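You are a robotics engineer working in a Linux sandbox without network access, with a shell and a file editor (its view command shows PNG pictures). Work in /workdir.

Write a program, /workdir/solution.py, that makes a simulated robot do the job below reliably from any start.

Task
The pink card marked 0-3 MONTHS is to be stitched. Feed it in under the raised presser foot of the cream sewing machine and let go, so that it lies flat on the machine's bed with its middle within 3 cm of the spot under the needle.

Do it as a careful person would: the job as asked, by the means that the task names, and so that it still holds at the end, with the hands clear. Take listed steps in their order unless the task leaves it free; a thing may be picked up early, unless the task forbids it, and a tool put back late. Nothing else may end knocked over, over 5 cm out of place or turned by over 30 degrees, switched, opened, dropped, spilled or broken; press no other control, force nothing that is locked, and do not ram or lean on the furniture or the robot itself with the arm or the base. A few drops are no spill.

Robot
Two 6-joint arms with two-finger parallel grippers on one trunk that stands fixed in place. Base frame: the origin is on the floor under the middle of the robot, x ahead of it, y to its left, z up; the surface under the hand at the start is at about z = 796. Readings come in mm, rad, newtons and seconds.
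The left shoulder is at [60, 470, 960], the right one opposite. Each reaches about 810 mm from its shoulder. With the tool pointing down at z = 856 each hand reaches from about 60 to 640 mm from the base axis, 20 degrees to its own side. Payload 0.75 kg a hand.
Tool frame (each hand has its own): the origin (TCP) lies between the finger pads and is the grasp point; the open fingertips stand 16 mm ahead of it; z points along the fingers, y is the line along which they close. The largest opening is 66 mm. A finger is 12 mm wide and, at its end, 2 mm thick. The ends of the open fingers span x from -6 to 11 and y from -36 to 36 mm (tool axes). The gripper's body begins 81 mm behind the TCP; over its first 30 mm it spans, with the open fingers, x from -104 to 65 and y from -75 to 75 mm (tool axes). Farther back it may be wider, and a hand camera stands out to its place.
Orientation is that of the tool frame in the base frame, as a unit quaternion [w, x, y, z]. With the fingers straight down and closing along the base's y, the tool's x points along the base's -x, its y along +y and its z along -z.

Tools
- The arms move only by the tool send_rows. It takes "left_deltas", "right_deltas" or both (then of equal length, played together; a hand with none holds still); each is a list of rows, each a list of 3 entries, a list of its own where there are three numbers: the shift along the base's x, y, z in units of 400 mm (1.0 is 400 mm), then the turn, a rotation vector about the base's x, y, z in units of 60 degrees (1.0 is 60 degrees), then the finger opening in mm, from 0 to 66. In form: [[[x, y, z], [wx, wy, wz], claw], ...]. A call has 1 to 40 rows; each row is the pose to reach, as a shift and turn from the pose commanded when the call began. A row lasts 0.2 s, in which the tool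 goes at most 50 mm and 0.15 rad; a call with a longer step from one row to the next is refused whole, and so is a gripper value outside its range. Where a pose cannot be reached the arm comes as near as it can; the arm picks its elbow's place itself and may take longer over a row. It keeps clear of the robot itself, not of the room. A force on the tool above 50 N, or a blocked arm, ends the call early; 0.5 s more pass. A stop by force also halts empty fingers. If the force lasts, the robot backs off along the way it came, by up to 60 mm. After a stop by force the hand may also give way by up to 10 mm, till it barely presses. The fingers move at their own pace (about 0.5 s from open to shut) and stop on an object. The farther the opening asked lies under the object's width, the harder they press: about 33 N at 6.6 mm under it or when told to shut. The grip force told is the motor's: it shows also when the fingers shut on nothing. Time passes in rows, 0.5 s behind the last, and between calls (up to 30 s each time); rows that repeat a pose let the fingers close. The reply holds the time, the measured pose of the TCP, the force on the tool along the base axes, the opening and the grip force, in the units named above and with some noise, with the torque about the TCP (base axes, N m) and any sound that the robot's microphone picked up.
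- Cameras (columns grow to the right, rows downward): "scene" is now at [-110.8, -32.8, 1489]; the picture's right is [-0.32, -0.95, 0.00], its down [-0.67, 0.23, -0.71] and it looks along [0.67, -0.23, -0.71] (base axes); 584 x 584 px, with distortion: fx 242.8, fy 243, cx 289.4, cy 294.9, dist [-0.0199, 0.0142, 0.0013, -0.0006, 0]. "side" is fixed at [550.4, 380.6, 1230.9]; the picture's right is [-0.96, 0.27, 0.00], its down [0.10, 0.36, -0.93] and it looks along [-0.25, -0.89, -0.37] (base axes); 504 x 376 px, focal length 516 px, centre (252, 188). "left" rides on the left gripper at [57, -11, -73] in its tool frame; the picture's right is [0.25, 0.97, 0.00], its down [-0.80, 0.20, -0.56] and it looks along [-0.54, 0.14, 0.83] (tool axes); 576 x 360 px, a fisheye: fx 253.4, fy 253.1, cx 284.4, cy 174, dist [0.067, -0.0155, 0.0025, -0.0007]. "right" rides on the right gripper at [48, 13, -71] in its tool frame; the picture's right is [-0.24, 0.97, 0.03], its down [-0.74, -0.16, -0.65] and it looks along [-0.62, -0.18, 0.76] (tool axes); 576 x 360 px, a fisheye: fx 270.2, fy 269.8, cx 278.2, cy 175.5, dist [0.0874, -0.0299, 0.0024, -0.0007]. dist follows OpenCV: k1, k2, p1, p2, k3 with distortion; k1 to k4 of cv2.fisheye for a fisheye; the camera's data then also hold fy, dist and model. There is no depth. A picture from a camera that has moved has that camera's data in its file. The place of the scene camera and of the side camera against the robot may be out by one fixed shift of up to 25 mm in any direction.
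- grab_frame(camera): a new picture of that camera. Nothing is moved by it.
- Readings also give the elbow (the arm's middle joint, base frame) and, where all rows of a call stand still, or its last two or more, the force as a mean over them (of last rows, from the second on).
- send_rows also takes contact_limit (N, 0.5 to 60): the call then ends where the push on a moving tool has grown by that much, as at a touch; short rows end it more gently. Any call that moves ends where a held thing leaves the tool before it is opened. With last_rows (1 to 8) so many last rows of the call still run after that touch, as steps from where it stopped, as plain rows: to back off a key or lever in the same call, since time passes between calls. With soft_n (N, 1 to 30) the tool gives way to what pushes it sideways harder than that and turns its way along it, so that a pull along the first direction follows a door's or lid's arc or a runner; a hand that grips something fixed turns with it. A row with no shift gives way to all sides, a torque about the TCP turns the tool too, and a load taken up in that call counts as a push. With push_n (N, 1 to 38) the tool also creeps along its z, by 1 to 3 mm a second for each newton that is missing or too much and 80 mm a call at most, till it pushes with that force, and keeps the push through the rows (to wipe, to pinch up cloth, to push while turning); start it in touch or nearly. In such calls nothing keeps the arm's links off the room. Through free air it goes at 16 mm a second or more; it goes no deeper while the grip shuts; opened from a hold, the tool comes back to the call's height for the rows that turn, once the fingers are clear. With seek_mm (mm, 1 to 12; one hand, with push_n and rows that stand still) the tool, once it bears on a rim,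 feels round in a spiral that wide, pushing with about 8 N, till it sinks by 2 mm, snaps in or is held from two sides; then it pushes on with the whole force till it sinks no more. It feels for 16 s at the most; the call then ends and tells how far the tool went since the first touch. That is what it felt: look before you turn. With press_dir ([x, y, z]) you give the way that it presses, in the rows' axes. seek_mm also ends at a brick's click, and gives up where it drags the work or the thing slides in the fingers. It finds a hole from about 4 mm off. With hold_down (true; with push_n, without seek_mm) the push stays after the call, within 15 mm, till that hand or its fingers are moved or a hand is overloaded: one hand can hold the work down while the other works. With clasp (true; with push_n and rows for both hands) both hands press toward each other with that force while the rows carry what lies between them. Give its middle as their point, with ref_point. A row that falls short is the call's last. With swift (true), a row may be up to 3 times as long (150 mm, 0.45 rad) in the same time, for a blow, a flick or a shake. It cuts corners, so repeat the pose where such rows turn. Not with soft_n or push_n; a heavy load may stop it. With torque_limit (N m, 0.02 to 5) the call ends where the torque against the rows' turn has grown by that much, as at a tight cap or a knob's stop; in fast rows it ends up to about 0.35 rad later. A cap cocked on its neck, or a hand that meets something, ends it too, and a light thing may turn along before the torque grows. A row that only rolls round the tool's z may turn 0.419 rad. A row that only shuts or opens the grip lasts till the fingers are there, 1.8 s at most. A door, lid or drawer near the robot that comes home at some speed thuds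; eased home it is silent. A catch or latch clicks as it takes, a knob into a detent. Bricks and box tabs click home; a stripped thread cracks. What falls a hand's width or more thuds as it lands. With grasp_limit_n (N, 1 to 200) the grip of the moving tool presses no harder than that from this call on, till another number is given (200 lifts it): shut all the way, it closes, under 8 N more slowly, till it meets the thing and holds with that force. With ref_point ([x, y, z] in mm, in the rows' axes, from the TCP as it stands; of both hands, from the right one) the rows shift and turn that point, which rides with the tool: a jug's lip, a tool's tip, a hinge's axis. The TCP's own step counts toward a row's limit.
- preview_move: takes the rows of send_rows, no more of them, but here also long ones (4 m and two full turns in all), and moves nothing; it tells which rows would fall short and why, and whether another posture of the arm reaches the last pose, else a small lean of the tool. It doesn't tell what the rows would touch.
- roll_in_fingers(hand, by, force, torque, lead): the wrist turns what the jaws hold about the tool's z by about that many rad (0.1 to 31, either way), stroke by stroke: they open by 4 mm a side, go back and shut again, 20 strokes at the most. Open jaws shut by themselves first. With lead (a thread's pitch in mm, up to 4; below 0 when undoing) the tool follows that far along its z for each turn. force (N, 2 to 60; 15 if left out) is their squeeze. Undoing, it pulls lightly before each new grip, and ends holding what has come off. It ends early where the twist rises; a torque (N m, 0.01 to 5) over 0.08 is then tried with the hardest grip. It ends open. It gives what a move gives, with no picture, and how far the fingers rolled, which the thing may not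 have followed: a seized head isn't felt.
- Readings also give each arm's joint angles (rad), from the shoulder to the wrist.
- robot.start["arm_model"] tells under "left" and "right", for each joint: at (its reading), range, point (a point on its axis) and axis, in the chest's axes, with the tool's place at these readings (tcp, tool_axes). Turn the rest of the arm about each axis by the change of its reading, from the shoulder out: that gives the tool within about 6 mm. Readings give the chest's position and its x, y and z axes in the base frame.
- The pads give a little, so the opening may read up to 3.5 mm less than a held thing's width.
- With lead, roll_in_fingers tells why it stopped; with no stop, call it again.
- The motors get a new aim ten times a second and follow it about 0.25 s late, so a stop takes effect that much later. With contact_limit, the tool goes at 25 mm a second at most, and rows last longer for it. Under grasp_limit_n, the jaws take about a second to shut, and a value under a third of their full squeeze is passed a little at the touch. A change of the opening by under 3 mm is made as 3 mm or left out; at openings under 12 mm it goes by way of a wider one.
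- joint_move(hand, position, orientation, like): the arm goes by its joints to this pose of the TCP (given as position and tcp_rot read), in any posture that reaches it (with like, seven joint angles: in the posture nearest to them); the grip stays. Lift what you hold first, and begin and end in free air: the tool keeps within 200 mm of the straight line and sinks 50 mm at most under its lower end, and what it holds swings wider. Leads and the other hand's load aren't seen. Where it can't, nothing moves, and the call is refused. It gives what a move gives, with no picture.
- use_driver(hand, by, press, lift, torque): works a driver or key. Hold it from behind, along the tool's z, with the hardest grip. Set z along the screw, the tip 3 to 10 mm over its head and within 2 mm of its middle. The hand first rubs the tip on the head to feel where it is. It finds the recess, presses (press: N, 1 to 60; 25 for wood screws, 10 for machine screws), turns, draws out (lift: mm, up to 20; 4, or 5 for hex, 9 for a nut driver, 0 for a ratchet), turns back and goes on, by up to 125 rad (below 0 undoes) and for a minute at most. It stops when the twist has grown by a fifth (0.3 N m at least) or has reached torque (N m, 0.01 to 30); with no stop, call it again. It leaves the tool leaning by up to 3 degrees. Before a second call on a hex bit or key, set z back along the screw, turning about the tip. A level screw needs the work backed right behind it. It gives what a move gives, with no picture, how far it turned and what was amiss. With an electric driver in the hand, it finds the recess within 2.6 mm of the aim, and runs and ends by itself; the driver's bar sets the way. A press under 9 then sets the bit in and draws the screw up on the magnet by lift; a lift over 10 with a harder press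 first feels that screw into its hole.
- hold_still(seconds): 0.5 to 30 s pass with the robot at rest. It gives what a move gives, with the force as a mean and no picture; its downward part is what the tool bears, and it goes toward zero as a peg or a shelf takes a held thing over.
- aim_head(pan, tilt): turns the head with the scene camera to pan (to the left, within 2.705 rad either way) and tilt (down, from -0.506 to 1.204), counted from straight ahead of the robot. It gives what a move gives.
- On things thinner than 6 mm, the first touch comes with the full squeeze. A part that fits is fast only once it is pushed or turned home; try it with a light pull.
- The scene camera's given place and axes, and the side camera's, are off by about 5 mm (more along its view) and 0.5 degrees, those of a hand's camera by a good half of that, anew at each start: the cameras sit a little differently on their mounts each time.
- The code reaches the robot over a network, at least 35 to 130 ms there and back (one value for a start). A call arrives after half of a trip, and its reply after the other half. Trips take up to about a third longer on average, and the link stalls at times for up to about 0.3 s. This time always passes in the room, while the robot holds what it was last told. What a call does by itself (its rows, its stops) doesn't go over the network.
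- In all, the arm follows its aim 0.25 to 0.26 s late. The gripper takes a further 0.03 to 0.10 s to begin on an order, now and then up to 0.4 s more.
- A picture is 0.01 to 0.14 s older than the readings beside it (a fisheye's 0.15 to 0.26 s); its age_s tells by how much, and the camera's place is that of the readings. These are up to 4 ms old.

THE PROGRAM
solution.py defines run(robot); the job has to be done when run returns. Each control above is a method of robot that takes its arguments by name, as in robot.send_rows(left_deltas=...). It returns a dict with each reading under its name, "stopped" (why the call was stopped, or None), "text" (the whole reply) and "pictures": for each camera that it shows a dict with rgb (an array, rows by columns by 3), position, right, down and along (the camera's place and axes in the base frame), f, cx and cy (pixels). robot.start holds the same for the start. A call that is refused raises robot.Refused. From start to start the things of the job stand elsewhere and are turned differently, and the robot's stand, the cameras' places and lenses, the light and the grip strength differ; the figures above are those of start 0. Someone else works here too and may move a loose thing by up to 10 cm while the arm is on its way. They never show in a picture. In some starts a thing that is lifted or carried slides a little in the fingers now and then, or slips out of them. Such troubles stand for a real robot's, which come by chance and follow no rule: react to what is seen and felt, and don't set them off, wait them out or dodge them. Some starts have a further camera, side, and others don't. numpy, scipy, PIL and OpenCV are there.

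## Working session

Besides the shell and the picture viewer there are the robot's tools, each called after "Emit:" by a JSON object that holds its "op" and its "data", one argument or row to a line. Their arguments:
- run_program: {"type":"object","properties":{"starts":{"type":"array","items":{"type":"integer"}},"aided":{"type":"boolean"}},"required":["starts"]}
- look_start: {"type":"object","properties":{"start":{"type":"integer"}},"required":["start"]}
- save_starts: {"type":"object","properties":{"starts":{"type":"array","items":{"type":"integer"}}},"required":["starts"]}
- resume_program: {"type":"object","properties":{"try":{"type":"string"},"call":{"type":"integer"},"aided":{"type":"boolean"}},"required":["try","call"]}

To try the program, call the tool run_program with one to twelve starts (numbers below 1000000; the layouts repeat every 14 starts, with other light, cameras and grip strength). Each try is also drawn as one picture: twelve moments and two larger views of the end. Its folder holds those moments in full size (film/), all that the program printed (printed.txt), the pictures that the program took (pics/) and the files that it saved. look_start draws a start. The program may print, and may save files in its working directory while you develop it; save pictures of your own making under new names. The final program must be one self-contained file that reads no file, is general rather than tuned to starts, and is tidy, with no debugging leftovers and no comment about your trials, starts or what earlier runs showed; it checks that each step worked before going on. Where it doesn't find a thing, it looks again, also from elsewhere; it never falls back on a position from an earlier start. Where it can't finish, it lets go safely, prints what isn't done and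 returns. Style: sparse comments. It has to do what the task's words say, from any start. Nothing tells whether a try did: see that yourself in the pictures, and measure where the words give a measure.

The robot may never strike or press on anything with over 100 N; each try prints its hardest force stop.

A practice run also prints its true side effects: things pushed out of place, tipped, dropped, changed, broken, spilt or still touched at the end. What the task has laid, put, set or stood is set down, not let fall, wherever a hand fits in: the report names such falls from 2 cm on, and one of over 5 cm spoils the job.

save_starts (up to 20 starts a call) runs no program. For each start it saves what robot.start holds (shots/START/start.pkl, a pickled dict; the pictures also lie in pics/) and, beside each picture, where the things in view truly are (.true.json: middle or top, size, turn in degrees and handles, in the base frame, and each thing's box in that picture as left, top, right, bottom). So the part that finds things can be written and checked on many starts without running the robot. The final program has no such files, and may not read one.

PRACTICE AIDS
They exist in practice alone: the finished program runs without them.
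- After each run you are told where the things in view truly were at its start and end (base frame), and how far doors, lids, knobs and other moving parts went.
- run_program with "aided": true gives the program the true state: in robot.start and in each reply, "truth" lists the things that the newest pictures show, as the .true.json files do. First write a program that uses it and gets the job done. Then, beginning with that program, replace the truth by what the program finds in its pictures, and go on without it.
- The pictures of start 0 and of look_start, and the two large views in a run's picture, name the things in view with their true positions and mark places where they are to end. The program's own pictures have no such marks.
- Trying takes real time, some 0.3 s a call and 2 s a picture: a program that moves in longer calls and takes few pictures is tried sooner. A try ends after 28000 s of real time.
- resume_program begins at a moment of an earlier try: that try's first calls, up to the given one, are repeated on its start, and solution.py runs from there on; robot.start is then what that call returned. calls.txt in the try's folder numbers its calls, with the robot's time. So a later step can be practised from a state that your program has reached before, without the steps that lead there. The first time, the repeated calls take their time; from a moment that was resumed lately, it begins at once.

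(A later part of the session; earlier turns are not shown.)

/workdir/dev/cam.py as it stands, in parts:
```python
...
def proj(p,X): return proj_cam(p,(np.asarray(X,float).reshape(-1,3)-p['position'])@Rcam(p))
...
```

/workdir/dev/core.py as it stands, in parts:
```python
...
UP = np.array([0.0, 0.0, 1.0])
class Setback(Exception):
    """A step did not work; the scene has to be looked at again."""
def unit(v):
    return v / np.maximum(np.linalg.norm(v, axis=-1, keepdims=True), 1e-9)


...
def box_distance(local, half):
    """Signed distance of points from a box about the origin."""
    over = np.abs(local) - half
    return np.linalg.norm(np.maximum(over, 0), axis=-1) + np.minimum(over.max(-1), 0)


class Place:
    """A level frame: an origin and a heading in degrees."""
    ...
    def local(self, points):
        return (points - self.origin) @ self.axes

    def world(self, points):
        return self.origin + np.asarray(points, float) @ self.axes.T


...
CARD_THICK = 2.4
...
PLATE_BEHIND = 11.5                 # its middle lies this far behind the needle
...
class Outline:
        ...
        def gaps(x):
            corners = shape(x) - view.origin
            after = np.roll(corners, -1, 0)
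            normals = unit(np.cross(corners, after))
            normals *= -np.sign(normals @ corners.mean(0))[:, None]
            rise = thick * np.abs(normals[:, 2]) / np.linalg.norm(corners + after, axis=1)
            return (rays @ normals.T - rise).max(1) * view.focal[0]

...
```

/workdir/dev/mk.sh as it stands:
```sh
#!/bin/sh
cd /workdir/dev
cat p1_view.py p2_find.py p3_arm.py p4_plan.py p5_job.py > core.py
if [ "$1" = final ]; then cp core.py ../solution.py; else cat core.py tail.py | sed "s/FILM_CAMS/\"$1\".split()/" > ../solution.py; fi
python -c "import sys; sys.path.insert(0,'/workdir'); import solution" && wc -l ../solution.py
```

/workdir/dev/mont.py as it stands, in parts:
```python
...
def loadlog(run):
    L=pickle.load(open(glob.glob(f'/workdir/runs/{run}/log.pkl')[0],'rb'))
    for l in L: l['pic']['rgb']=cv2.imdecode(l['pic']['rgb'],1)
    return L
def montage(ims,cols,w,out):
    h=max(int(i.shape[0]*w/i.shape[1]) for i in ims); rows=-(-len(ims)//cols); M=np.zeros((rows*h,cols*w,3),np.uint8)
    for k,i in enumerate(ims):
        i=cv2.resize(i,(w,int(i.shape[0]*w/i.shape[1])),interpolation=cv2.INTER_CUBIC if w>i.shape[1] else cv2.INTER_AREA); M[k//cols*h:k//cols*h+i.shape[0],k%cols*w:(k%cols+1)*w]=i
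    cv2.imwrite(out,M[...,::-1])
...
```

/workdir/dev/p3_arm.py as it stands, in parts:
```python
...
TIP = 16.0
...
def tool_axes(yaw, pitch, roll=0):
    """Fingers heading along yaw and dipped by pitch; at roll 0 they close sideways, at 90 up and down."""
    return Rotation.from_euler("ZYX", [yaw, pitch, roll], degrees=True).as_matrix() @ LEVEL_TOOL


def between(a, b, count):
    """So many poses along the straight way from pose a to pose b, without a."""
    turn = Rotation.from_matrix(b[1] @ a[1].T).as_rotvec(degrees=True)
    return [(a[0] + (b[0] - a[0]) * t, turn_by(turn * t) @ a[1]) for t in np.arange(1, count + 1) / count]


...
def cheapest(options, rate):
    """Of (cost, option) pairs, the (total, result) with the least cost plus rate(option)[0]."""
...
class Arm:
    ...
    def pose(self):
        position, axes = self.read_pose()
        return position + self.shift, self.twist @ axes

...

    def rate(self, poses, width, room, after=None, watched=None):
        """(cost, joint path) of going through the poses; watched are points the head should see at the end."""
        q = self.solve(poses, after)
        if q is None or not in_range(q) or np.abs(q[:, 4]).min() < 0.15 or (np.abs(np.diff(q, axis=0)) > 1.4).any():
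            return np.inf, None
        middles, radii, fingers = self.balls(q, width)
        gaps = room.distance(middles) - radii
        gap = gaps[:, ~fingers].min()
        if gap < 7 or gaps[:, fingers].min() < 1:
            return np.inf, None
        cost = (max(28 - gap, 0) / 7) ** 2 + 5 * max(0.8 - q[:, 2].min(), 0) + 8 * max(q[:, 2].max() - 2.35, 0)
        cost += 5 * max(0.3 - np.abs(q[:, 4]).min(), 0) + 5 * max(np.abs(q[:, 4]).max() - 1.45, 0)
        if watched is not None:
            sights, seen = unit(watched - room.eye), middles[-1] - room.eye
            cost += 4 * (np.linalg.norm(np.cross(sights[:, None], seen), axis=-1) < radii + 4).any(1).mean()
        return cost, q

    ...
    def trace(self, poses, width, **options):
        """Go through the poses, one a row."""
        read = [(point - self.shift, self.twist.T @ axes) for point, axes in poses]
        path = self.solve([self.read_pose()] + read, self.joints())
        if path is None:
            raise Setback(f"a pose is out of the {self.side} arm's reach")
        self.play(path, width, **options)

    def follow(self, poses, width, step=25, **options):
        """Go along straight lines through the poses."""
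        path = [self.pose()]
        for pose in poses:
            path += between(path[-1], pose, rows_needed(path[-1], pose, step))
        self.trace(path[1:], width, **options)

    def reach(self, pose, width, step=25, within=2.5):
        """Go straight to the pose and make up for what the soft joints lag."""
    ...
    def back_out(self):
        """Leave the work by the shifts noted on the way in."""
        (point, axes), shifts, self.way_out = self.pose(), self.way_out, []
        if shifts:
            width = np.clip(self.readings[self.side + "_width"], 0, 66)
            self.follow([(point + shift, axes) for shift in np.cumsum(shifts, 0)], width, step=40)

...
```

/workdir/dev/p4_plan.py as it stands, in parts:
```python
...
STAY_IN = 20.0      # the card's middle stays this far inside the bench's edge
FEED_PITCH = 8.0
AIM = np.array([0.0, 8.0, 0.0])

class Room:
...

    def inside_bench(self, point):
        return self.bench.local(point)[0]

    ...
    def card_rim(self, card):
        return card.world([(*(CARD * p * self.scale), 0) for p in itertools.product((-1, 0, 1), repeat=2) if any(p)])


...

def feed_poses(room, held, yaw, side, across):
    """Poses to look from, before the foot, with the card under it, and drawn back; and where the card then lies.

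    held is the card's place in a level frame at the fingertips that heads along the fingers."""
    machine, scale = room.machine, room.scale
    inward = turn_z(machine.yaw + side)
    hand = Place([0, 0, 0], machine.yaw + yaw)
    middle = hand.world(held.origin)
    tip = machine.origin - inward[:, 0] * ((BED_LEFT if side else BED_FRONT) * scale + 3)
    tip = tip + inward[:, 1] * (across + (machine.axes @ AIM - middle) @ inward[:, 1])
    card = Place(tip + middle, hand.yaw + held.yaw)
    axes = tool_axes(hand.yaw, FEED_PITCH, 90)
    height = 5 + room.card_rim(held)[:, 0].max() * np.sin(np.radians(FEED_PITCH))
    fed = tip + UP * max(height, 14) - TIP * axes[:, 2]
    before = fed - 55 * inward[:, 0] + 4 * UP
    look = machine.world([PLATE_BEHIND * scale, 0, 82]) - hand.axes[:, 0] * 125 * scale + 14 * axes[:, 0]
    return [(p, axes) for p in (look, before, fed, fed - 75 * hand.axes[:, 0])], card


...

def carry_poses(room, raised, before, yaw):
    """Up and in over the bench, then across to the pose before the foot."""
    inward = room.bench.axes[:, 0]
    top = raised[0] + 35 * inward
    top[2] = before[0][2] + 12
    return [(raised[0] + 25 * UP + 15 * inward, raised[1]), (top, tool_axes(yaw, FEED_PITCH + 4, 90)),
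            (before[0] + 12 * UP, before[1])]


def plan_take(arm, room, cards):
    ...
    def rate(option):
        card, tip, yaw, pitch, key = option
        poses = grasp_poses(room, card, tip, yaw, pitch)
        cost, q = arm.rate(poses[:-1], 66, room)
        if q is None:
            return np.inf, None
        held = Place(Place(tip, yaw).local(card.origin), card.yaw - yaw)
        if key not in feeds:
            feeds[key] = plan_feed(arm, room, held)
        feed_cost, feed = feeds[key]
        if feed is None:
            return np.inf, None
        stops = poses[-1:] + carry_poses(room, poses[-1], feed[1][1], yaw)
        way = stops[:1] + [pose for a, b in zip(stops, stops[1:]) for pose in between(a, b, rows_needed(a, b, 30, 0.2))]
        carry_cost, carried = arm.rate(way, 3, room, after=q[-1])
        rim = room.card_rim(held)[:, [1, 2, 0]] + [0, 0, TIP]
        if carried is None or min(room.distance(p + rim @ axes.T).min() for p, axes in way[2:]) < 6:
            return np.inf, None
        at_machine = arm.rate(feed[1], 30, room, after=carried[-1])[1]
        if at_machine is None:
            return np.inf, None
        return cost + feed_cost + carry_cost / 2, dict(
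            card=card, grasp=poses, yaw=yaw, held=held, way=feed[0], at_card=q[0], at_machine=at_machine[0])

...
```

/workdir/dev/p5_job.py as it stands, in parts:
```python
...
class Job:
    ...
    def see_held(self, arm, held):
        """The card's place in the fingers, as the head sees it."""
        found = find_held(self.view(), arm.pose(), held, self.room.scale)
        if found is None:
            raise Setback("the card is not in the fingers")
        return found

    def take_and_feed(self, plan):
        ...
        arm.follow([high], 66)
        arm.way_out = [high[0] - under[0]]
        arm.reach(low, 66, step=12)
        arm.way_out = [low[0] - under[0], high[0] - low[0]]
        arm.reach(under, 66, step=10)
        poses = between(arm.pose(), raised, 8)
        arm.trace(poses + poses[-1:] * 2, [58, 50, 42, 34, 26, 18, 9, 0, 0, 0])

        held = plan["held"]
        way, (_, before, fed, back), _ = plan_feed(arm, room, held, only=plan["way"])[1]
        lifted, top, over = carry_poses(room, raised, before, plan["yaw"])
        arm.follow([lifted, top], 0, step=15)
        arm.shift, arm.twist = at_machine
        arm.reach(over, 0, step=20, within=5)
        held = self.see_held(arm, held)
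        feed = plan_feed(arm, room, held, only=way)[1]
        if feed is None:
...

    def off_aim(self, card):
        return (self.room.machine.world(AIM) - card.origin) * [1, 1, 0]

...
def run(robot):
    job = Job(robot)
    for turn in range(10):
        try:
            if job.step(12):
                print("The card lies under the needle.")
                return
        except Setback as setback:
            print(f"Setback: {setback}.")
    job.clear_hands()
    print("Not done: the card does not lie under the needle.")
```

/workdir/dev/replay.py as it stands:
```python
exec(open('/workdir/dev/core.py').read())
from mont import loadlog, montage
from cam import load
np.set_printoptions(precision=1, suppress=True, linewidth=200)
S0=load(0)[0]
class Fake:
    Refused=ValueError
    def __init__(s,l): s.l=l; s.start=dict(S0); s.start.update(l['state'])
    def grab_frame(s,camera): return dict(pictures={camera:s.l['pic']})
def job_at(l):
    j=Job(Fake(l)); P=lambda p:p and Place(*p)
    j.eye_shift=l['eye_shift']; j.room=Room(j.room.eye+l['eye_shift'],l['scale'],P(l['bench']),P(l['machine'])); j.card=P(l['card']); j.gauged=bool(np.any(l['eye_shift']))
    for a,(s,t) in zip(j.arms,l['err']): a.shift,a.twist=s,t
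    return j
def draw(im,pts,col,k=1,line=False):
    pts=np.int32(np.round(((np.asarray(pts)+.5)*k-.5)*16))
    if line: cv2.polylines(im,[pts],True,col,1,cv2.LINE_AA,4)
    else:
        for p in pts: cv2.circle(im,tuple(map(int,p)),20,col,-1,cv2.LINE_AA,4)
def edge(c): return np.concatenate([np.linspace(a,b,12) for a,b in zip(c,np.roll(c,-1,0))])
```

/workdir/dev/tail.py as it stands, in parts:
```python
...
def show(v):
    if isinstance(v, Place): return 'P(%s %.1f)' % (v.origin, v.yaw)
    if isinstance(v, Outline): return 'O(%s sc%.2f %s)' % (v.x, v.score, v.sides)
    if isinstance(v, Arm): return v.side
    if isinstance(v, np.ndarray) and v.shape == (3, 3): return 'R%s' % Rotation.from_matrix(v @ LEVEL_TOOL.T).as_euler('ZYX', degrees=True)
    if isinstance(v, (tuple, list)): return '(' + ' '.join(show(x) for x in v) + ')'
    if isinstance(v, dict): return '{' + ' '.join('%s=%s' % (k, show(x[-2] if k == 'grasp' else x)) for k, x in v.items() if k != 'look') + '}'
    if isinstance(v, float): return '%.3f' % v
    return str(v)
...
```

```bash
cd /workdir/dev; mkdir -p bak1; cp p?_*.py bak1/; python - <<'EOF'
s=open('p4_plan.py').read()
a=s.index('def feed_poses'); b=s.index('def carry_poses')
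new='''def on_lower_tip(tip, axes, width):
    """The pose that has the lower finger's tip at this point."""
    return tip - axes @ [0, -width / 2, TIP], axes


def feed_poses(room, held, yaw, short):
    """The poses of a feed that ends so far short of the aim, and where the card then lies.

    held is the card's place in a level frame at the fingertips that heads along the fingers."""
    machine, scale = room.machine, room.scale
    hand = Place([0, 0, 0], machine.yaw + yaw)
    ahead, middle = hand.axes[:, 0], hand.world(held.origin * [1, 1, 0])
    card = Place(machine.world(AIM) - short * unit(middle), hand.yaw + held.yaw)
    beyond = room.card_rim(held)[:, 0].max()
    axes = tool_axes(hand.yaw, min(np.degrees(np.arcsin(13 / beyond)), 15), 90)
    steep = tool_axes(hand.yaw, SHED_PITCH, 90)
    tip = card.origin - middle
    look = machine.world([PLATE_BEHIND * scale, 0, 82]) - ahead * 125 * scale + 14 * axes[:, 0]
    return dict(yaw=yaw, card=card, tip=tip, look=(look, axes),
                before=on_lower_tip(tip + 21 * UP - 95 * ahead, axes, CARD_THICK),
                fed=on_lower_tip(tip + 15 * UP, axes, CARD_THICK),
                opened=on_lower_tip(tip + 15 * UP, axes, SHED_WIDTH),
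                tilted=on_lower_tip(tip + 6 * UP - 4 * ahead, steep, SHED_WIDTH),
                back=on_lower_tip(tip + 6 * UP - 70 * ahead, steep, SHED_WIDTH))


def plan_feed(arm, room, held, near=None):
    """(cost, feed) for laying the held card under the foot, with the hand heading near the given yaw."""
    options = []
    for yaw, short in itertools.product(range(-90, 51, 10) if near is None else near + np.arange(-20, 21, 10), (0, 5, 10, 15)):
        feed = feed_poses(room, held, yaw, short)
        gap = room.from_foot(feed["tip"])
        if gap > 12:
            options.append((short / 4 + max(20 - gap, 0) / 3 + (0 if near is None else abs(yaw - near) / 5), feed))

    def rate(feed):
        poses = [feed[name] for name in ("look", "before", "opened", "tilted", "back", "before")]
        cost, q = arm.rate(poses, SHED_WIDTH, room, fingers_free=False,
                           watched=room.card_rim(feed["card"]) + feed["before"][0] - feed["fed"][0])
        return cost, feed

    return cheapest(options, rate)


'''
s=s[:a]+new+s[b:]
s=s.replace('''    def inside_bench(self''','''    def from_foot(self, point):
        """How far a point lies from the presser foot, seen from above."""
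        return box_distance(self.machine.local(point)[:2] / self.scale - [4.5, 0], [17.5, 10]) * self.scale

    def inside_bench(self''')
s=s.replace("FEED_PITCH = 8.0\n","SHED_PITCH, SHED_WIDTH = 32.0, 16.0\n").replace("FEED_PITCH + 4","12")
s=s.replace("carry_poses(room, poses[-1], feed[1][1], yaw)","carry_poses(room, poses[-1], feed[\"before\"], yaw)")
s=s.replace("arm.rate(feed[1], 30, room, after=carried[-1])[1]","arm.rate([feed[\"look\"], feed[\"before\"], feed[\"back\"]], SHED_WIDTH, room, after=carried[-1], fingers_free=False)[1]")
s=s.replace("way=feed[0],","feed=feed,")
open('p4_plan.py','w').write(s)

s=open('p3_arm.py').read()
s=s.replace("after=None, watched=None):","after=None, watched=None, fingers_free=True):").replace("if gap < 7 or gaps[:, fingers].min() < 1:","if gap < 7 or (fingers_free and gaps[:, fingers].min() < 1):")
open('p3_arm.py','w').write(s)

s=open('p5_job.py').read()
a=s.index('        held = plan["held"]'); b=s.index('    def off_aim')
s=s[:a]+'''        feed = plan["feed"]
        lifted, top, over = carry_poses(room, raised, feed["before"], plan["yaw"])
        arm.follow([lifted, top], 0, step=15)
        arm.shift, arm.twist = at_machine
        arm.reach(over, 0, step=20, within=5)
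        feed = plan_feed(arm, room, self.see_held(arm, plan["held"]), near=feed["yaw"])[1]
        if feed is None:
            raise Setback("the card sits too badly in the fingers")
        arm.reach(feed["before"], 0, step=12)
        arm.reach(feed["fed"], 0, step=10)
        poses = between(arm.pose(), feed["opened"], 3)
        arm.trace(poses + poses[-1:], [8, 12, SHED_WIDTH, SHED_WIDTH])
        self.card = feed["card"]
        arm.way_out = [feed["back"][0] - feed["tilted"][0], 40 * UP]
        arm.trace(between(arm.pose(), feed["tilted"], 8), SHED_WIDTH)
        arm.follow([feed["back"]], SHED_WIDTH, step=12)
        arm.way_out = [40 * UP]
        arm.back_out()

'''+s[b:]
open('p5_job.py','w').write(s)
s=open('tail.py').read()
s=s.replace("if k != 'look')","if k not in 'look before opened tilted back'.split())")
open('tail.py','w').write(s)
EOF
sed -i 's/for turn in range(10)/for turn in range(4)/' p5_job.py; ./mk.sh "side right"
```

```text
1246 ../solution.py
```

Emit:
{"op": "run_program", "data": {
  "starts": [0,1,3],
  "aided": true
}}

```text
start 0: the program ran to its end; ended at 97 s after 55 calls; force stops 0; side effects: card was dropped, not set down; picture: runs/014_start0/film.png
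truly, at the start (base frame, mm): store card middle [335.0, -176.0, 797.0], turned 177.0 degrees; sewing machine bed top [499.0, -446.0, 861.0], turned -93.0 degrees; sewing machine foot lever middle [488.0, -380.0, 982.0], turned to 0.1 degrees (shut 0.0, open 50.0); sewing machine needle bar middle [498.0, -427.0, 926.0], slid to 1.0 (shut 0.0, open 25.0); sewing machine presser foot middle [512.0, -428.0, 903.0], slid to 0.0 (shut 0.0, open 21.0); sewing machine middle [504.0, -539.0, 942.0], turned -93.0 degrees; denim patch middle [423.0, 160.0, 797.0], its own corners [[486.0, 212.0, 797.0], [376.0, 219.0, 801.0], [363.0, 110.0, 797.0], [473.0, 103.0, 797.0]], 100% lying open; sewing machine stitch dial middle [423.0, -658.0, 945.0], turned to 0.0 degrees (shut 0.0, open 120.0); fabric shaver power switch middle [571.0, -175.0, 875.0], slid to -0.0 (shut 0.0, open 13.0); bobbin middle [577.0, -31.0, 801.0], turned 147.0 degrees; belt punch lever middle [647.0, 59.0, 1013.0], turned to -0.0 degrees (shut 0.0, open 32.0); bobbin middle [575.0, -105.0, 801.0], turned 131.0 degrees; fabric shaver middle [594.0, -186.0, 859.0], turned -117.0 degrees; sewing machine power switch middle [411.0, -684.0, 822.0], slid to -0.0 (shut 0.0, open 13.0); belt punch ram middle [675.0, 58.0, 934.0], slid to -0.0 (shut 0.0, open 35.0); bobbin middle [665.0, -122.0, 801.0], turned -166.0 degrees
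truly, at the end (base frame, mm): store card middle [364.0, -375.0, 797.0], turned -9.0 degrees; sewing machine bed top [499.0, -446.0, 861.0], turned -93.0 degrees; sewing machine stitch dial middle [423.0, -658.0, 945.0], turned to 0.0 degrees (shut 0.0, open 120.0); hook rail first hook middle [458.0, 795.0, 1021.0], turned to 0.0 degrees (shut 0.0, open 42.0); sewing machine sew button middle [461.0, -491.0, 1003.0], slid to -0.0 (shut 0.0, open 3.0); sewing machine hand wheel middle [495.0, -728.0, 996.0], turned to -0.0 degrees (shut 0.0, open 360.0); hook rail second hook middle [518.0, 761.0, 1007.0], turned to 42.0 degrees (shut 0.0, open 42.0); sewing machine middle [504.0, -539.0, 942.0], turned -93.0 degrees; sewing machine foot lever middle [488.0, -380.0, 982.0], turned to 0.1 degrees (shut 0.0, open 50.0); hook rail third hook middle [581.0, 789.0, 1021.0], turned to 0.0 degrees (shut 0.0, open 42.0); sewing machine power switch middle [411.0, -684.0, 822.0], slid to -0.0 (shut 0.0, open 13.0)
truly, parts that move: sewing machine foot lever turns from 0 (shut) to 50 (open) degrees: 0.1 at the start, 0.1 to 0.1 on the way, 0.1 at the end; sewing machine needle bar slides from 0 (shut) to 25 (open) mm: 1 at the start, 1 to 1 on the way, 1 at the end; sewing machine presser foot slides from 0 (shut) to 21 (open) mm: 0 at the start, 0 to 0 on the way, 0 at the end; sewing machine stitch dial turns from 0 (shut) to 120 (open) degrees: 0 at the start, 0 to 0 on the way, 0 at the end; fabric shaver power switch slides from 0 (shut) to 13 (open) mm: -0 at the start, -0 to -0 on the way, -0 at the end; belt punch lever turns from 0 (shut) to 32 (open) degrees: -0 at the start, -0 to -0 on the way, -0 at the end; sewing machine power switch slides from 0 (shut)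 to 13 (open) mm: -0 at the start, -0 to -0 on the way, -0 at the end; belt punch ram slides from 0 (shut) to 35 (open) mm: -0 at the start, -0 to -0 on the way, -0 at the end
slide take_and_feed Setback: the card is not in the fingers. Setback: there is no place at the bench's edge from which the card can be fed. Setback: there is no place at the bench's edge from which the card can be fed. Not done: the card does not lie under the needle.

start 1: the program ran to its end; ended at 102 s after 74 calls; force stops 0; side effects: none; picture: runs/014_start1/film.png
truly, at the start (base frame, mm): store card middle [760.0, -286.0, 840.0], turned 175.0 degrees; sewing machine bed top [803.0, -512.0, 907.0], turned -95.0 degrees; sewing machine sew button middle [761.0, -556.0, 1054.0], slid to -0.0 (shut 0.0, open 3.0)
truly, at the end (base frame, mm): store card middle [801.0, -483.0, 908.0], turned 150.0 degrees; sewing machine bed top [803.0, -512.0, 907.0], turned -95.0 degrees
truly, parts that move: sewing machine sew button slides from 0 (shut) to 3 (open) mm: -0 at the start, -0 to -0 on the way, -0 at the end; sewing machine foot lever turns from 0 (shut) to 50 (open) degrees: 0.1 at the start, 0.1 to 0.1 on the way, 0.1 at the end; sewing machine needle bar slides from 0 (shut) to 26 (open) mm: 1 at the start, 1 to 1.1 on the way, 1.1 at the end; sewing machine presser foot slides from 0 (shut) to 22 (open) mm: 0 at the start, 0 to 0 on the way, 0 at the end; fabric shaver power switch slides from 0 (shut) to 14 (open) mm: -0 at the start, -0 to -0 on the way, -0 at the end; sewing machine stitch dial turns from 0 (shut) to 120 (open) degrees: 0 at the start, 0 to 0 on the way, 0 at the end; belt punch ram slides from 0 (shut) to 37 (open) mm: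 -0 at the start, -0 to -0 on the way, -0 at the end; belt punch lever turns from 0 (shut) to 32 (open) degrees: -0 at the start, -0 to -0 on the way, -0 at the end
slide take_and_feed Setback: the needle plate is not where it was seen. take_and_feed The card lies under the needle.

start 3: the program ran to its end; ended at 122 s after 83 calls; force stops 0; side effects: none; picture: runs/014_start3/film.png
truly, at the start (base frame, mm): store card middle [375.0, -211.0, 909.0], turned 178.0 degrees; sewing machine bed top [555.0, -430.0, 981.0], turned -92.0 degrees; blue bib middle [467.0, 459.0, 908.0], its own corners [[542.0, 534.0, 908.0], [408.0, 541.0, 908.0], [395.0, 387.0, 908.0], [529.0, 380.0, 909.0]], 100% lying open; sewing machine sew button middle [513.0, -481.0, 1140.0], slid to -0.0 (shut 0.0, open 3.0); sewing machine foot lever middle [541.0, -356.0, 1117.0], turned to 0.1 degrees (shut 0.0, open 50.0); sewing machine needle bar middle [554.0, -409.0, 1053.0], slid to 1.0 (shut 0.0, open 28.0); yarn winder crank middle [643.0, 492.0, 970.0], turned to -0.0 degrees (shut 0.0, open 360.0); sewing machine presser foot middle [569.0, -410.0, 1027.0], slid to 0.0 (shut 0.0, open 24.0); denim patch middle [460.0, 250.0, 909.0], its own corners [[529.0, 310.0, 908.0], [406.0, 315.0, 913.0], [392.0, 193.0, 908.0], [516.0, 186.0, 908.0]], 100% lying open; sewing machine middle [562.0, -535.0, 1071.0], turned -92.0 degrees; sewing machine stitch dial middle [472.0, -671.0, 1075.0], turned to 0.0 degrees (shut 0.0, open 120.0); yarn winder cone middle [744.0, 516.0, 1003.0], turned to -0.0 degrees (shut 0.0, open 360.0); sewing machine power switch middle [459.0, -699.0, 937.0], slid to -0.0 (shut 0.0, open 15.0); fabric shaver power switch middle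 [639.0, -210.0, 996.0], slid to -0.0 (shut 0.0, open 15.0); bag strap middle [738.0, 323.0, 909.0], turned 178.0 degrees
truly, at the end (base frame, mm): store card middle [549.0, -394.0, 982.0], turned 163.0 degrees; sewing machine bed top [555.0, -430.0, 981.0], turned -92.0 degrees; sewing machine stitch dial middle [472.0, -671.0, 1075.0], turned to 0.0 degrees (shut 0.0, open 120.0); sewing machine sew button middle [513.0, -481.0, 1140.0], slid to -0.0 (shut 0.0, open 3.0); sewing machine hand wheel middle [555.0, -748.0, 1132.0], turned to 0.0 degrees (shut 0.0, open 360.0); sewing machine power switch middle [459.0, -699.0, 937.0], slid to -0.0 (shut 0.0, open 15.0); sewing machine middle [562.0, -535.0, 1071.0], turned -92.0 degrees; sewing machine foot lever middle [541.0, -356.0, 1117.0], turned to 0.1 degrees (shut 0.0, open 50.0); blue bib middle [467.0, 459.0, 908.0], its own corners [[542.0, 534.0, 908.0], [408.0, 541.0, 908.0], [395.0, 387.0, 908.0], [529.0, 380.0, 909.0]], 100% lying open; sewing machine needle bar middle [554.0, -409.0, 1053.0], slid to 1.4 (shut 0.0, open 28.0)
truly, parts that move: sewing machine sew button slides from 0 (shut) to 3 (open) mm: -0 at the start, -0 to -0 on the way, -0 at the end; sewing machine foot lever turns from 0 (shut) to 50 (open) degrees: 0.1 at the start, 0.1 to 0.1 on the way, 0.1 at the end; sewing machine needle bar slides from 0 (shut) to 28 (open) mm: 1 at the start, 1 to 1.4 on the way, 1.4 at the end; yarn winder crank turns from 0 (shut) to 360 (open) degrees: -0 at the start, -0 to -0 on the way, -0 at the end; sewing machine presser foot slides from 0 (shut) to 24 (open) mm: 0 at the start, 0 to 0 on the way, 0 at the end; sewing machine stitch dial turns from 0 (shut) to 120 (open) degrees: 0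 at the start, 0 to 0 on the way, 0 at the end; yarn winder cone turns from 0 (shut) to 360 (open) degrees: -0 at the start, -0 to -0 on the way, -0 at the end; sewing machine power switch slides from 0 (shut) to 15 (open) mm: -0 at the start, -0 to -0 on the way, -0 at the end
slide take_and_feed slide The card lies under the needle.
```

```bash
cd /workdir/dev; for n in 0 1 3; do echo == $n; cat ../runs/014_start$n/trace.txt | sed -n '/plan_take/,$p' | grep -v "pic right\|travel\|see " | sed -n '/take_and_feed/,$p' | cut -c1-170 | head -40; done
```

```text
== 0
> take_and_feed ({card=P([324.   13.6 799.8] -2.8) grasp=([285.6   4.9 820.4
   #25 joint_move [0.4, -0.03, 0.0, 1.63, 1.0, -0.24, 0.47]
  gauge_on_plate 2 O([ 2.4  7.8 -2.8 -0.2  0.3  0.8] sc0.65 [0.6 0.9 0.8 0.3])
  gauge_on_card 10 O([ 8.4 -3.9 -4.4 -1.3 -0.5  0.1] sc0.90 [0.9 0.7 1.  1. ])
   #30 pic scene [9] ([321.0, 11.0, 797.0], 177.0, 0)
   #31 t72.5 r follow n4 [-22.   20.8 -59.4] miss [-1.1  0.1  4.2] at [258.3 -32.5 851. ] w 65.8 F [ -3. -10.   9.] 
   #32 pic side [10] ([321.0, 11.0, 797.0], 177.0, 0)
   #34 t73.8 r reach n3 [  3.9   6.3 -23.2] miss [ 0.1  0.8 -0.8] at [262.3 -25.4 827. ] w 65.8 F [-6. -9.  9.] 
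   #35 pic side [12] ([321.0, 11.0, 797.0], 177.0, 0)
   #37 t75.3 r reach n4 [14.8 34.2 -2.2] miss [0.1 1.1 0.2] at [277.2   9.9 825. ] w 65.8 F [ -5. -12.   6.] 
   #38 pic side [14] ([321.0, 11.0, 797.0], 177.0, 0)
   #40 t78.2 r trace n11 [-2.7 -7.2 24.1] miss [ 0.1 -0.4 -4.6] at [274.6   2.3 844.5] w 1.7 F [  4.  11. -13.] 
   #41 pic side [16] ([329.0, 19.0, 819.0], 171.0, 27)
   #43 t80.4 r follow n8 [34.9 -1.6 60.3] miss [0.7 0.6 4.1] at [310.2   1.3 908.9] w 1.7 F [1. 5. 7.] 
   #44 pic side [18] ([366.0, 23.0, 894.0], 172.0, 13)
   #46 t85.1 r reach n20 [ 129.4 -288.8   -5.7] miss [-2.8 -0.6 -2.2] at [ 436.8 -288.1  901. ] w 1.7 F [ -8. -12.   6.] 
   #47 pic side [20] ([437.0, -344.0, 893.0], 53.0, 10)
   #49 pic scene [22] ([437.0, -345.0, 892.0], 53.0, 10)
  find_held 0.1s None
Setback: the card is not in the fingers.
> step (12)
   #50 t86.6 r back_out n3 [-17.7 -41.4  22. ] miss [ 0.   0.6 -1.4] at [ 419.1 -328.9  921.6] w 2.2 F [  7.  12. -10.] 
   #52 joint_move [0.22, -0.15, 0.0, 1.64, 0.78, 0.19, 0.43]
   #54 pic scene [23] ([364.0, -375.0, 797.0], -9.0, 0)
  plan_take 0.0s None
  plan_take 0.8s None
Setback: there is no place at the bench's edge from which the card can be fed.
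> step (12)
   #55 pic scene [24] ([364.0, -375.0, 797.0], -9.0, 0)
  plan_take 0.0s None
  plan_take 0.8s None
Setback: there is no place at the bench's edge from which the card can be fed.
Not done: the card does not lie under the needle.
== 1
> take_and_feed ({card=P([ 626.2 -276.6  835.4] -5.4) grasp=([ 583.5 -286.4 
   #24 joint_move [0.06, 0.38, 0.0, 1.47, 0.91, -0.24, 0.54]
  gauge_on_plate 2 O([-13.5  31.   13.   -1.8   4.   -6. ] sc0.55 [0.8 0.8 0.6 0. ])
Setback: the needle plate is not where it was seen.
> step (12)
   #28 joint_move [-0.11, 0.18, 0.0, 1.49, 0.72, 0.18, 0.43]
   #30 pic scene [8] ([621.0, -283.0, 840.0], 174.0, 0)
  plan_take 0.9s {card=P([ 626.1 -276.6  835.4] -5.2) grasp=([ 581.9 -280.4  855.8] R[45.2 33.  90. ]) yaw=45.200 held=P([ 38.4 -28.6   0. ] -50.4) feed={yaw=30 card=P([ 
> take_and_feed ({card=P([ 626.1 -276.6  835.4] -5.2) grasp=([ 581.9 -280.4 
  gauge_on_plate 2 O([ 17.1 -13.3   4.4   4.7  -0.1  -1.2] sc0.60 [0.5 0.8 0.9 0.2])
  gauge_on_card 6 O([15.  -4.9  1.7  4.5  1.2 -2.5] sc0.95 [1.  1.  0.8 1. ])
   #35 pic scene [11] ([621.0, -283.0, 840.0], 174.0, 0)
   #36 t73.7 r follow n4 [-37.    4.7 -78.9] miss [-0.3 -1.   1.3] at [ 534.9 -308.4  877.4] w 66.0 F [ 3. -1.  5.] 
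   #37 pic side [12] ([621.0, -283.0, 840.0], 174.0, 0)
   #39 t75.2 r reach n3 [  5.2   6.  -20.3] miss [-1.1 -0.1 -0.3] at [ 539.  -302.5  856.8] w 66.0 F [-13.  -4.   5.] 
   #40 pic side [14] ([621.0, -283.0, 840.0], 174.0, 0)
   #42 t76.8 r reach n4 [27.9 27.  -2.7] miss [ 0.   0.7 -0.9] at [ 566.9 -274.8  853.2] w 66.0 F [-14.  -4.   5.] 
   #43 pic side [16] ([621.0, -283.0, 840.0], 174.0, 0)
   #45 t79.8 r trace n11 [-0.6 -1.3 51. ] miss [ 0.2  0.5 -1.3] at [ 566.5 -275.6  902.9] w 1.0 F [-0. -0. -8.] 
   #46 pic side [18] ([637.0, -270.0, 876.0], 168.0, 31)
   #48 t82.1 r follow n7 [34.7 -3.4 33.3] miss [-0.1  1.8 -0.4] at [ 601.1 -277.2  935.8] w 1.0 F [5. 3. 5.] 
   #49 pic side [20] ([680.0, -270.0, 934.0], 172.0, 11)
   #51 t85.5 r reach n13 [  46.8 -225.2   -2.3] miss [ 0.1 -0.6 -0.7] at [ 648.  -503.   932.8] w 1.0 F [-14.   6.   4.] 
   #52 pic side [22] ([726.0, -522.0, 937.0], 152.0, 6)
   #54 pic scene [24] ([726.0, -522.0, 937.0], 152.0, 6)
  find_held 0.1s P([ 51.1 -27.7   0.1] -50.2)
   #55 t87.2 r reach n3 [-11.1  -5.9 -11.5] miss [-0.1  0.2  1. ] at [ 636.8 -508.7  922.3] w 1.0 F [ 4. -0.  5.] 
   #56 pic side [25] ([714.0, -529.0, 928.0], 152.0, 7)
   #58 t90.3 r reach n11 [85.5 41.4 -7. ] miss [-1.3 -0.7 -1.4] at [ 721.  -468.   913.9] w 1.0 F [-20.   3.   6.] 
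   #59 pic side [27] ([799.0, -487.0, 919.0], 152.0, 6)
   #61 t92.1 r trace n5 [2.  1.  8.1] miss [ 0.2 -0.1 -1. ] at [ 723.2 -467.1  921. ] w 15.8 F [-4. -0. -9.] 
   #62 pic side [29] ([801.0, -486.0, 915.0], 152.0, 7)
   #64 t94.5 r trace n8 [ 1.3  0.9 -2.4] miss [ 1.2 -0.2  2.4] at [ 725.7 -466.4  921. ] w 15.8 F [-3.  1. -8.] 
   #65 pic side [31] ([801.0, -483.0, 912.0], 149.0, 4)
   #67 t96.8 r follow n7 [-60.6 -28.7  -2.4] miss [0.7 0.2 0.3] at [ 665.8 -494.9  918.9] w 15.6 F [20. -2. -6.] 
   #68 pic side [33] ([801.0, -483.0, 908.0], 150.0, 0)
   #70 t98.0 r back_out n2 [ 0.  0. 40.] miss [-1.5 -0.1  0.3] at [ 664.3 -495.   959.2] w 15.6 F [-2.  2. -7.] 
   #71 pic side [35] ([801.0, -483.0, 908.0], 150.0, 0)
> step (12)
   #74 pic scene [37] ([801.0, -483.0, 908.0], 150.0, 0)
== 3
> take_and_feed ({card=P([ 335.9 -203.9  909. ] -2.3) grasp=([ 288.9 -202.1 
  gauge_on_plate 2 O([ 6.2  5.6  7.6  0.4 -2.5 -0.3] sc0.60 [0.6 0.8 0.8 0.2])
  gauge_on_card 7 O([ 5.3  5.4  9.   2.2 -2.   0.1] sc0.88 [1.  0.5 1.  1. ])
   #29 pic scene [9] ([331.0, -208.0, 909.0], 178.0, 0)
   #30 t64.1 r follow n3 [  6.3 -21.8 -49.4] miss [-1.6  0.  -0.1] at [ 237.  -205.7  941.3] w 65.8 F [-2.  5.  5.] 
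   #31 pic side [10] ([331.0, -208.0, 909.0], 178.0, 0)
   #33 t65.5 r reach n2 [  8.6  -0.3 -18.9] miss [-0.7 -0.3  0.2] at [ 244.9 -206.3  922.6] w 65.8 F [-2.  4.  6.] 
   #34 pic side [12] ([331.0, -208.0, 909.0], 178.0, 0)
   #36 t67.3 r reach n5 [38.6 -1.2 -3.2] miss [ 0.5 -1.6  0.1] at [ 284.  -209.1  919.5] w 65.8 F [ -3. -11.   5.] 
   #37 pic side [14] ([331.0, -208.0, 909.0], 178.0, 0)
   #39 t70.2 r trace n11 [-4.6  1.8  5.5] miss [ 0.9  1.1 -1.5] at [ 280.3 -206.2  923.5] w 2.1 F [ 1. -4. -4.] 
   #40 pic side [16] ([331.0, -207.0, 919.0], 178.0, 11)
   #42 t72.7 r follow n8 [34.1 -2.4 85.4] miss [-1.  -1.7  0.3] at [ 313.4 -210.3 1009.2] w 2.1 F [-2. -1. -9.] 
   #43 pic side [18] ([365.0, -213.0, 1004.0], 177.0, 13)
   #45 t75.6 r reach n10 [  84.4 -131.     1. ] miss [ 0.9  0.9 -0.5] at [ 398.7 -340.4 1009.7] w 2.1 F [1. 5. 4.] 
   #46 pic side [20] ([447.0, -358.0, 1008.0], 159.0, 9)
   #48 pic scene [22] ([447.0, -359.0, 1008.0], 159.0, 9)
  find_held 0.2s P([27.3 -1.5 -0.4] 1.9)
   #49 t77.4 r reach n3 [  9.   -2.3 -11.3] miss [-0.6 -1.2  0.5] at [ 407.1 -343.9  998.9] w 2.1 F [-9. -7.  1.] 
   #50 pic side [23] ([455.0, -362.0, 996.0], 159.0, 10)
   #52 t80.2 r reach n10 [ 89.1 -33.3  -6.5] miss [ 0.1  1.3 -0.2] at [ 496.3 -375.9  992.2] w 2.1 F [-14.  -6.   4.] 
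   #53 pic side [25] ([546.0, -394.0, 991.0], 158.0, 9)
   #55 t82.0 r trace n5 [ 0.8 -1.7  6.9] miss [1.7 0.2 1.1] at [ 498.8 -377.4 1000.2] w 16.4 F [-1.  2. -9.] 
   #56 pic side [27] ([547.0, -394.0, 991.0], 159.0, 10)
   #58 t84.4 r trace n8 [-0.4 -0.7 -4.9] miss [-1.2 -1.6  0.5] at [ 497.2 -379.7  995.8] w 16.4 F [-1.  2. -9.] 
   #59 pic side [29] ([544.0, -397.0, 990.0], 162.0, 8)
   #61 t86.7 r follow n7 [-60.2  25.6  -0.5] miss [0.8 1.4 0.2] at [ 437.8 -352.7  995.5] w 16.4 F [13.  6. -2.] 
   #62 pic side [31] ([536.0, -393.0, 982.0], 162.0, 0)
   #64 t88.3 r back_out n3 [-0. -0. 40.] miss [-1.5  0.1 -2.4] at [ 436.3 -352.6 1033.1] w 16.4 F [-0. -1. -9.] 
   #65 pic side [33] ([536.0, -393.0, 982.0], 162.0, 0)
> step (12)
   #69 pic scene [35] ([536.0, -393.0, 982.0], 162.0, 0)
> slide ([17.  -7.3 -0. ])
  plan_slide 0.9s {arm=right press=([ 461.2 -384.9  972. ] R[13.7 45.  90. ]) width=66 shift=[17.  -7.3 -0. ] joints=[ 0.3 -0.5  2.2 -0.1  0.6  1.7]}
  gauge_on_card 9 O([ 1.4  4.9  2.3 -0.2 -0.2 -1.1] sc0.90 [1.  1.  1.  0.6])
   #72 pic scene [37] ([536.0, -393.0, 982.0], 162.0, 0)
   #73 t106.0 r set_fingers n1 [-0.  0. -0.] miss [ 0.   0.  -0.1] at [ 401.4 -380.1 1056.5] w 66.0 F [12.  2.  5.] 
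   #74 t107.4 r follow n4 [ 37.8 -14.8 -50.6] miss [-0.4  1.9 -1.7] at [ 438.8 -393.  1004.2] w 66.0 F [2. 1. 8.] 
   #75 t108.9 r reach n4 [ 21.    3.2 -19.5] miss [ 0.7 -0.4 -1.5] at [ 460.5 -390.2  983.2] w 66.0 F [-11.  -3.  -2.] 
   #76 t110.7 r press_down n6 [-0.  0. -0.] miss [ 4.2 -0.  -6.2] at [ 464.7 -390.2  977. ] w 66.0 F [ 2. -0.  8.] 
```

```bash
cd /workdir/dev; python - <<'EOF'
from mont import *
from cam import proj
ims=[]
for run,idx in (('014_start0',(22,21,17)),('014_start1',(24,23,28)),('014_start3',(22,21,26))):
    L=loadlog(run)
    for i in idx:
        l=L[i]; im=l['pic']['rgb'].copy()
        if l['cam']=='scene':
            u,v=proj(l['pic'],l['T']['store card']['centre'])[0]
            im=cv2.resize(cv2.getRectSubPix(im,(128,80),(float(u),float(v))),(576,360),interpolation=cv2.INTER_CUBIC)
        ims.append(im)
montage(ims,3,466,'/workdir/m1.png')
EOF
```

```text
(no output)
```

View /workdir/m1.png

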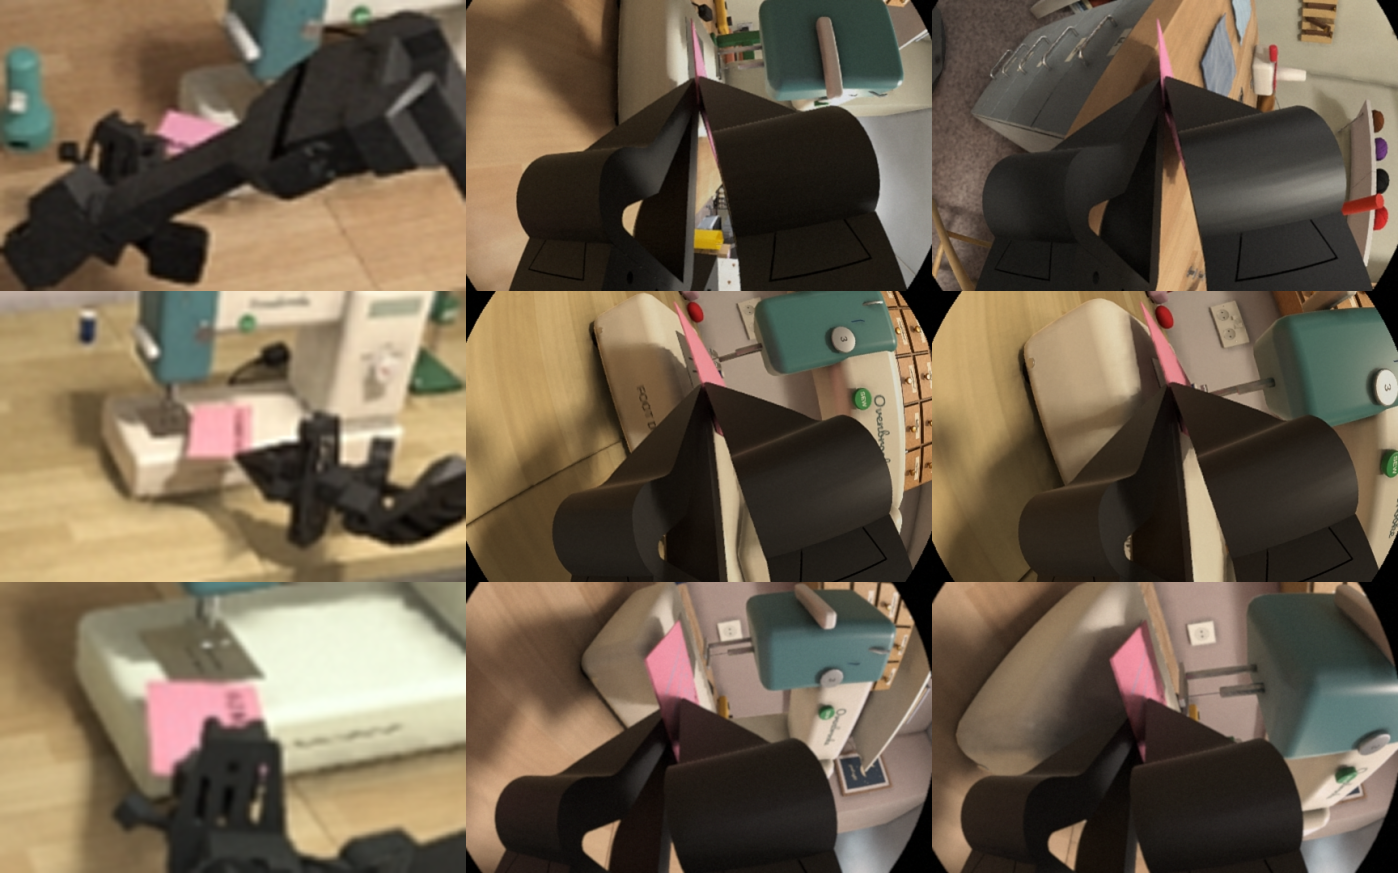

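```bash
cd /workdir/dev; cat t_plate.py; python t_plate.py '01[234]*'
```

```text
exec(open('replay.py').read())
import sys,glob
ims=[];last=[]
fe=Arm.fit_error
def f2(s,view,rim,*a,**k):
    r=fe(s,view,rim,*a,**k); last[:]=[rim,r]; return r
Arm.fit_error=f2
for run in sorted(r for a in sys.argv[1:] for r in glob.glob('/workdir/runs/'+a)):
    run=run.split('/')[-1]
    for i,l in enumerate(loadlog(run)):
        if l['by']!='gauge_on_plate': continue
        j=job_at(l);a=j.arms[0];last.clear();ok='ok'
        try: j.gauge_on_plate(a)
        except Setback as e: ok=e
        im=l['pic']['rgb'].copy()
        if last:
            rim,f=last;v=View(l['pic']).moved(f.x[:3],f.x[3:],a.read_pose()[0])
            draw(im,v.pixels(edge(plate_corners(j.room.machine,j.room.scale))),(0,255,0),line=True);draw(im,rim,(255,0,0))
            print(run,i,f.x,'%.2f'%f.score,f.sides,ok)
        else: print(run,i,ok)
        cv2.putText(im,f'{run} {i}',(5,20),0,.6,(255,255,0),2);ims.append(im)
montage(ims,2 if len(ims)<5 else 3 if len(ims)<13 else 4,576 if len(ims)<5 else 460 if len(ims)<13 else 380,'/workdir/m1.png')
012_start1 11 [ 15.1 -17.8  -1.6   3.7   1.2  -3.3] 0.62 [0.6 0.8 0.9 0.2] ok
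012_start2 15 [ -4.3 -12.9  -5.9  -4.1   2.   -1.1] 0.65 [0.8 0.8 0.5 0.5] ok
012_start3 7 [ 4.4  4.   7.7  0.4 -2.9 -0.1] 0.60 [0.8 0.8 0.5 0.3] ok
012_start4 19 [ 2.1 -1.  -4.9  4.3 -0.8 -0.3] 0.58 [0.5 0.8 0.9 0.1] ok
013_start0 7 [ 4.7  7.8 -5.2 -0.9  0.5 -0.1] 0.65 [0.8 0.9 0.5 0.4] ok
013_start1 11 [ 16.7 -19.3  -3.1   3.8   1.3  -3.2] 0.60 [0.5 0.8 0.9 0.2] ok
013_start3 7 [ 4.3  3.7  7.4  0.3 -3.2 -0.7] 0.49 [0.8 0.9 0.5 0.3] ok
014_start0 7 [ 2.4  7.8 -2.8 -0.2  0.3  0.8] 0.65 [0.6 0.9 0.8 0.3] ok
014_start1 7 [-13.5  31.   13.   -1.8   4.   -6. ] 0.55 [0.8 0.8 0.6 0. ] the needle plate is not where it was seen
014_start1 9 [ 17.1 -13.3   4.4   4.7  -0.1  -1.2] 0.60 [0.5 0.8 0.9 0.2] ok
014_start3 7 [ 6.2  5.6  7.6  0.4 -2.5 -0.3] 0.60 [0.6 0.8 0.8 0.2] ok
```

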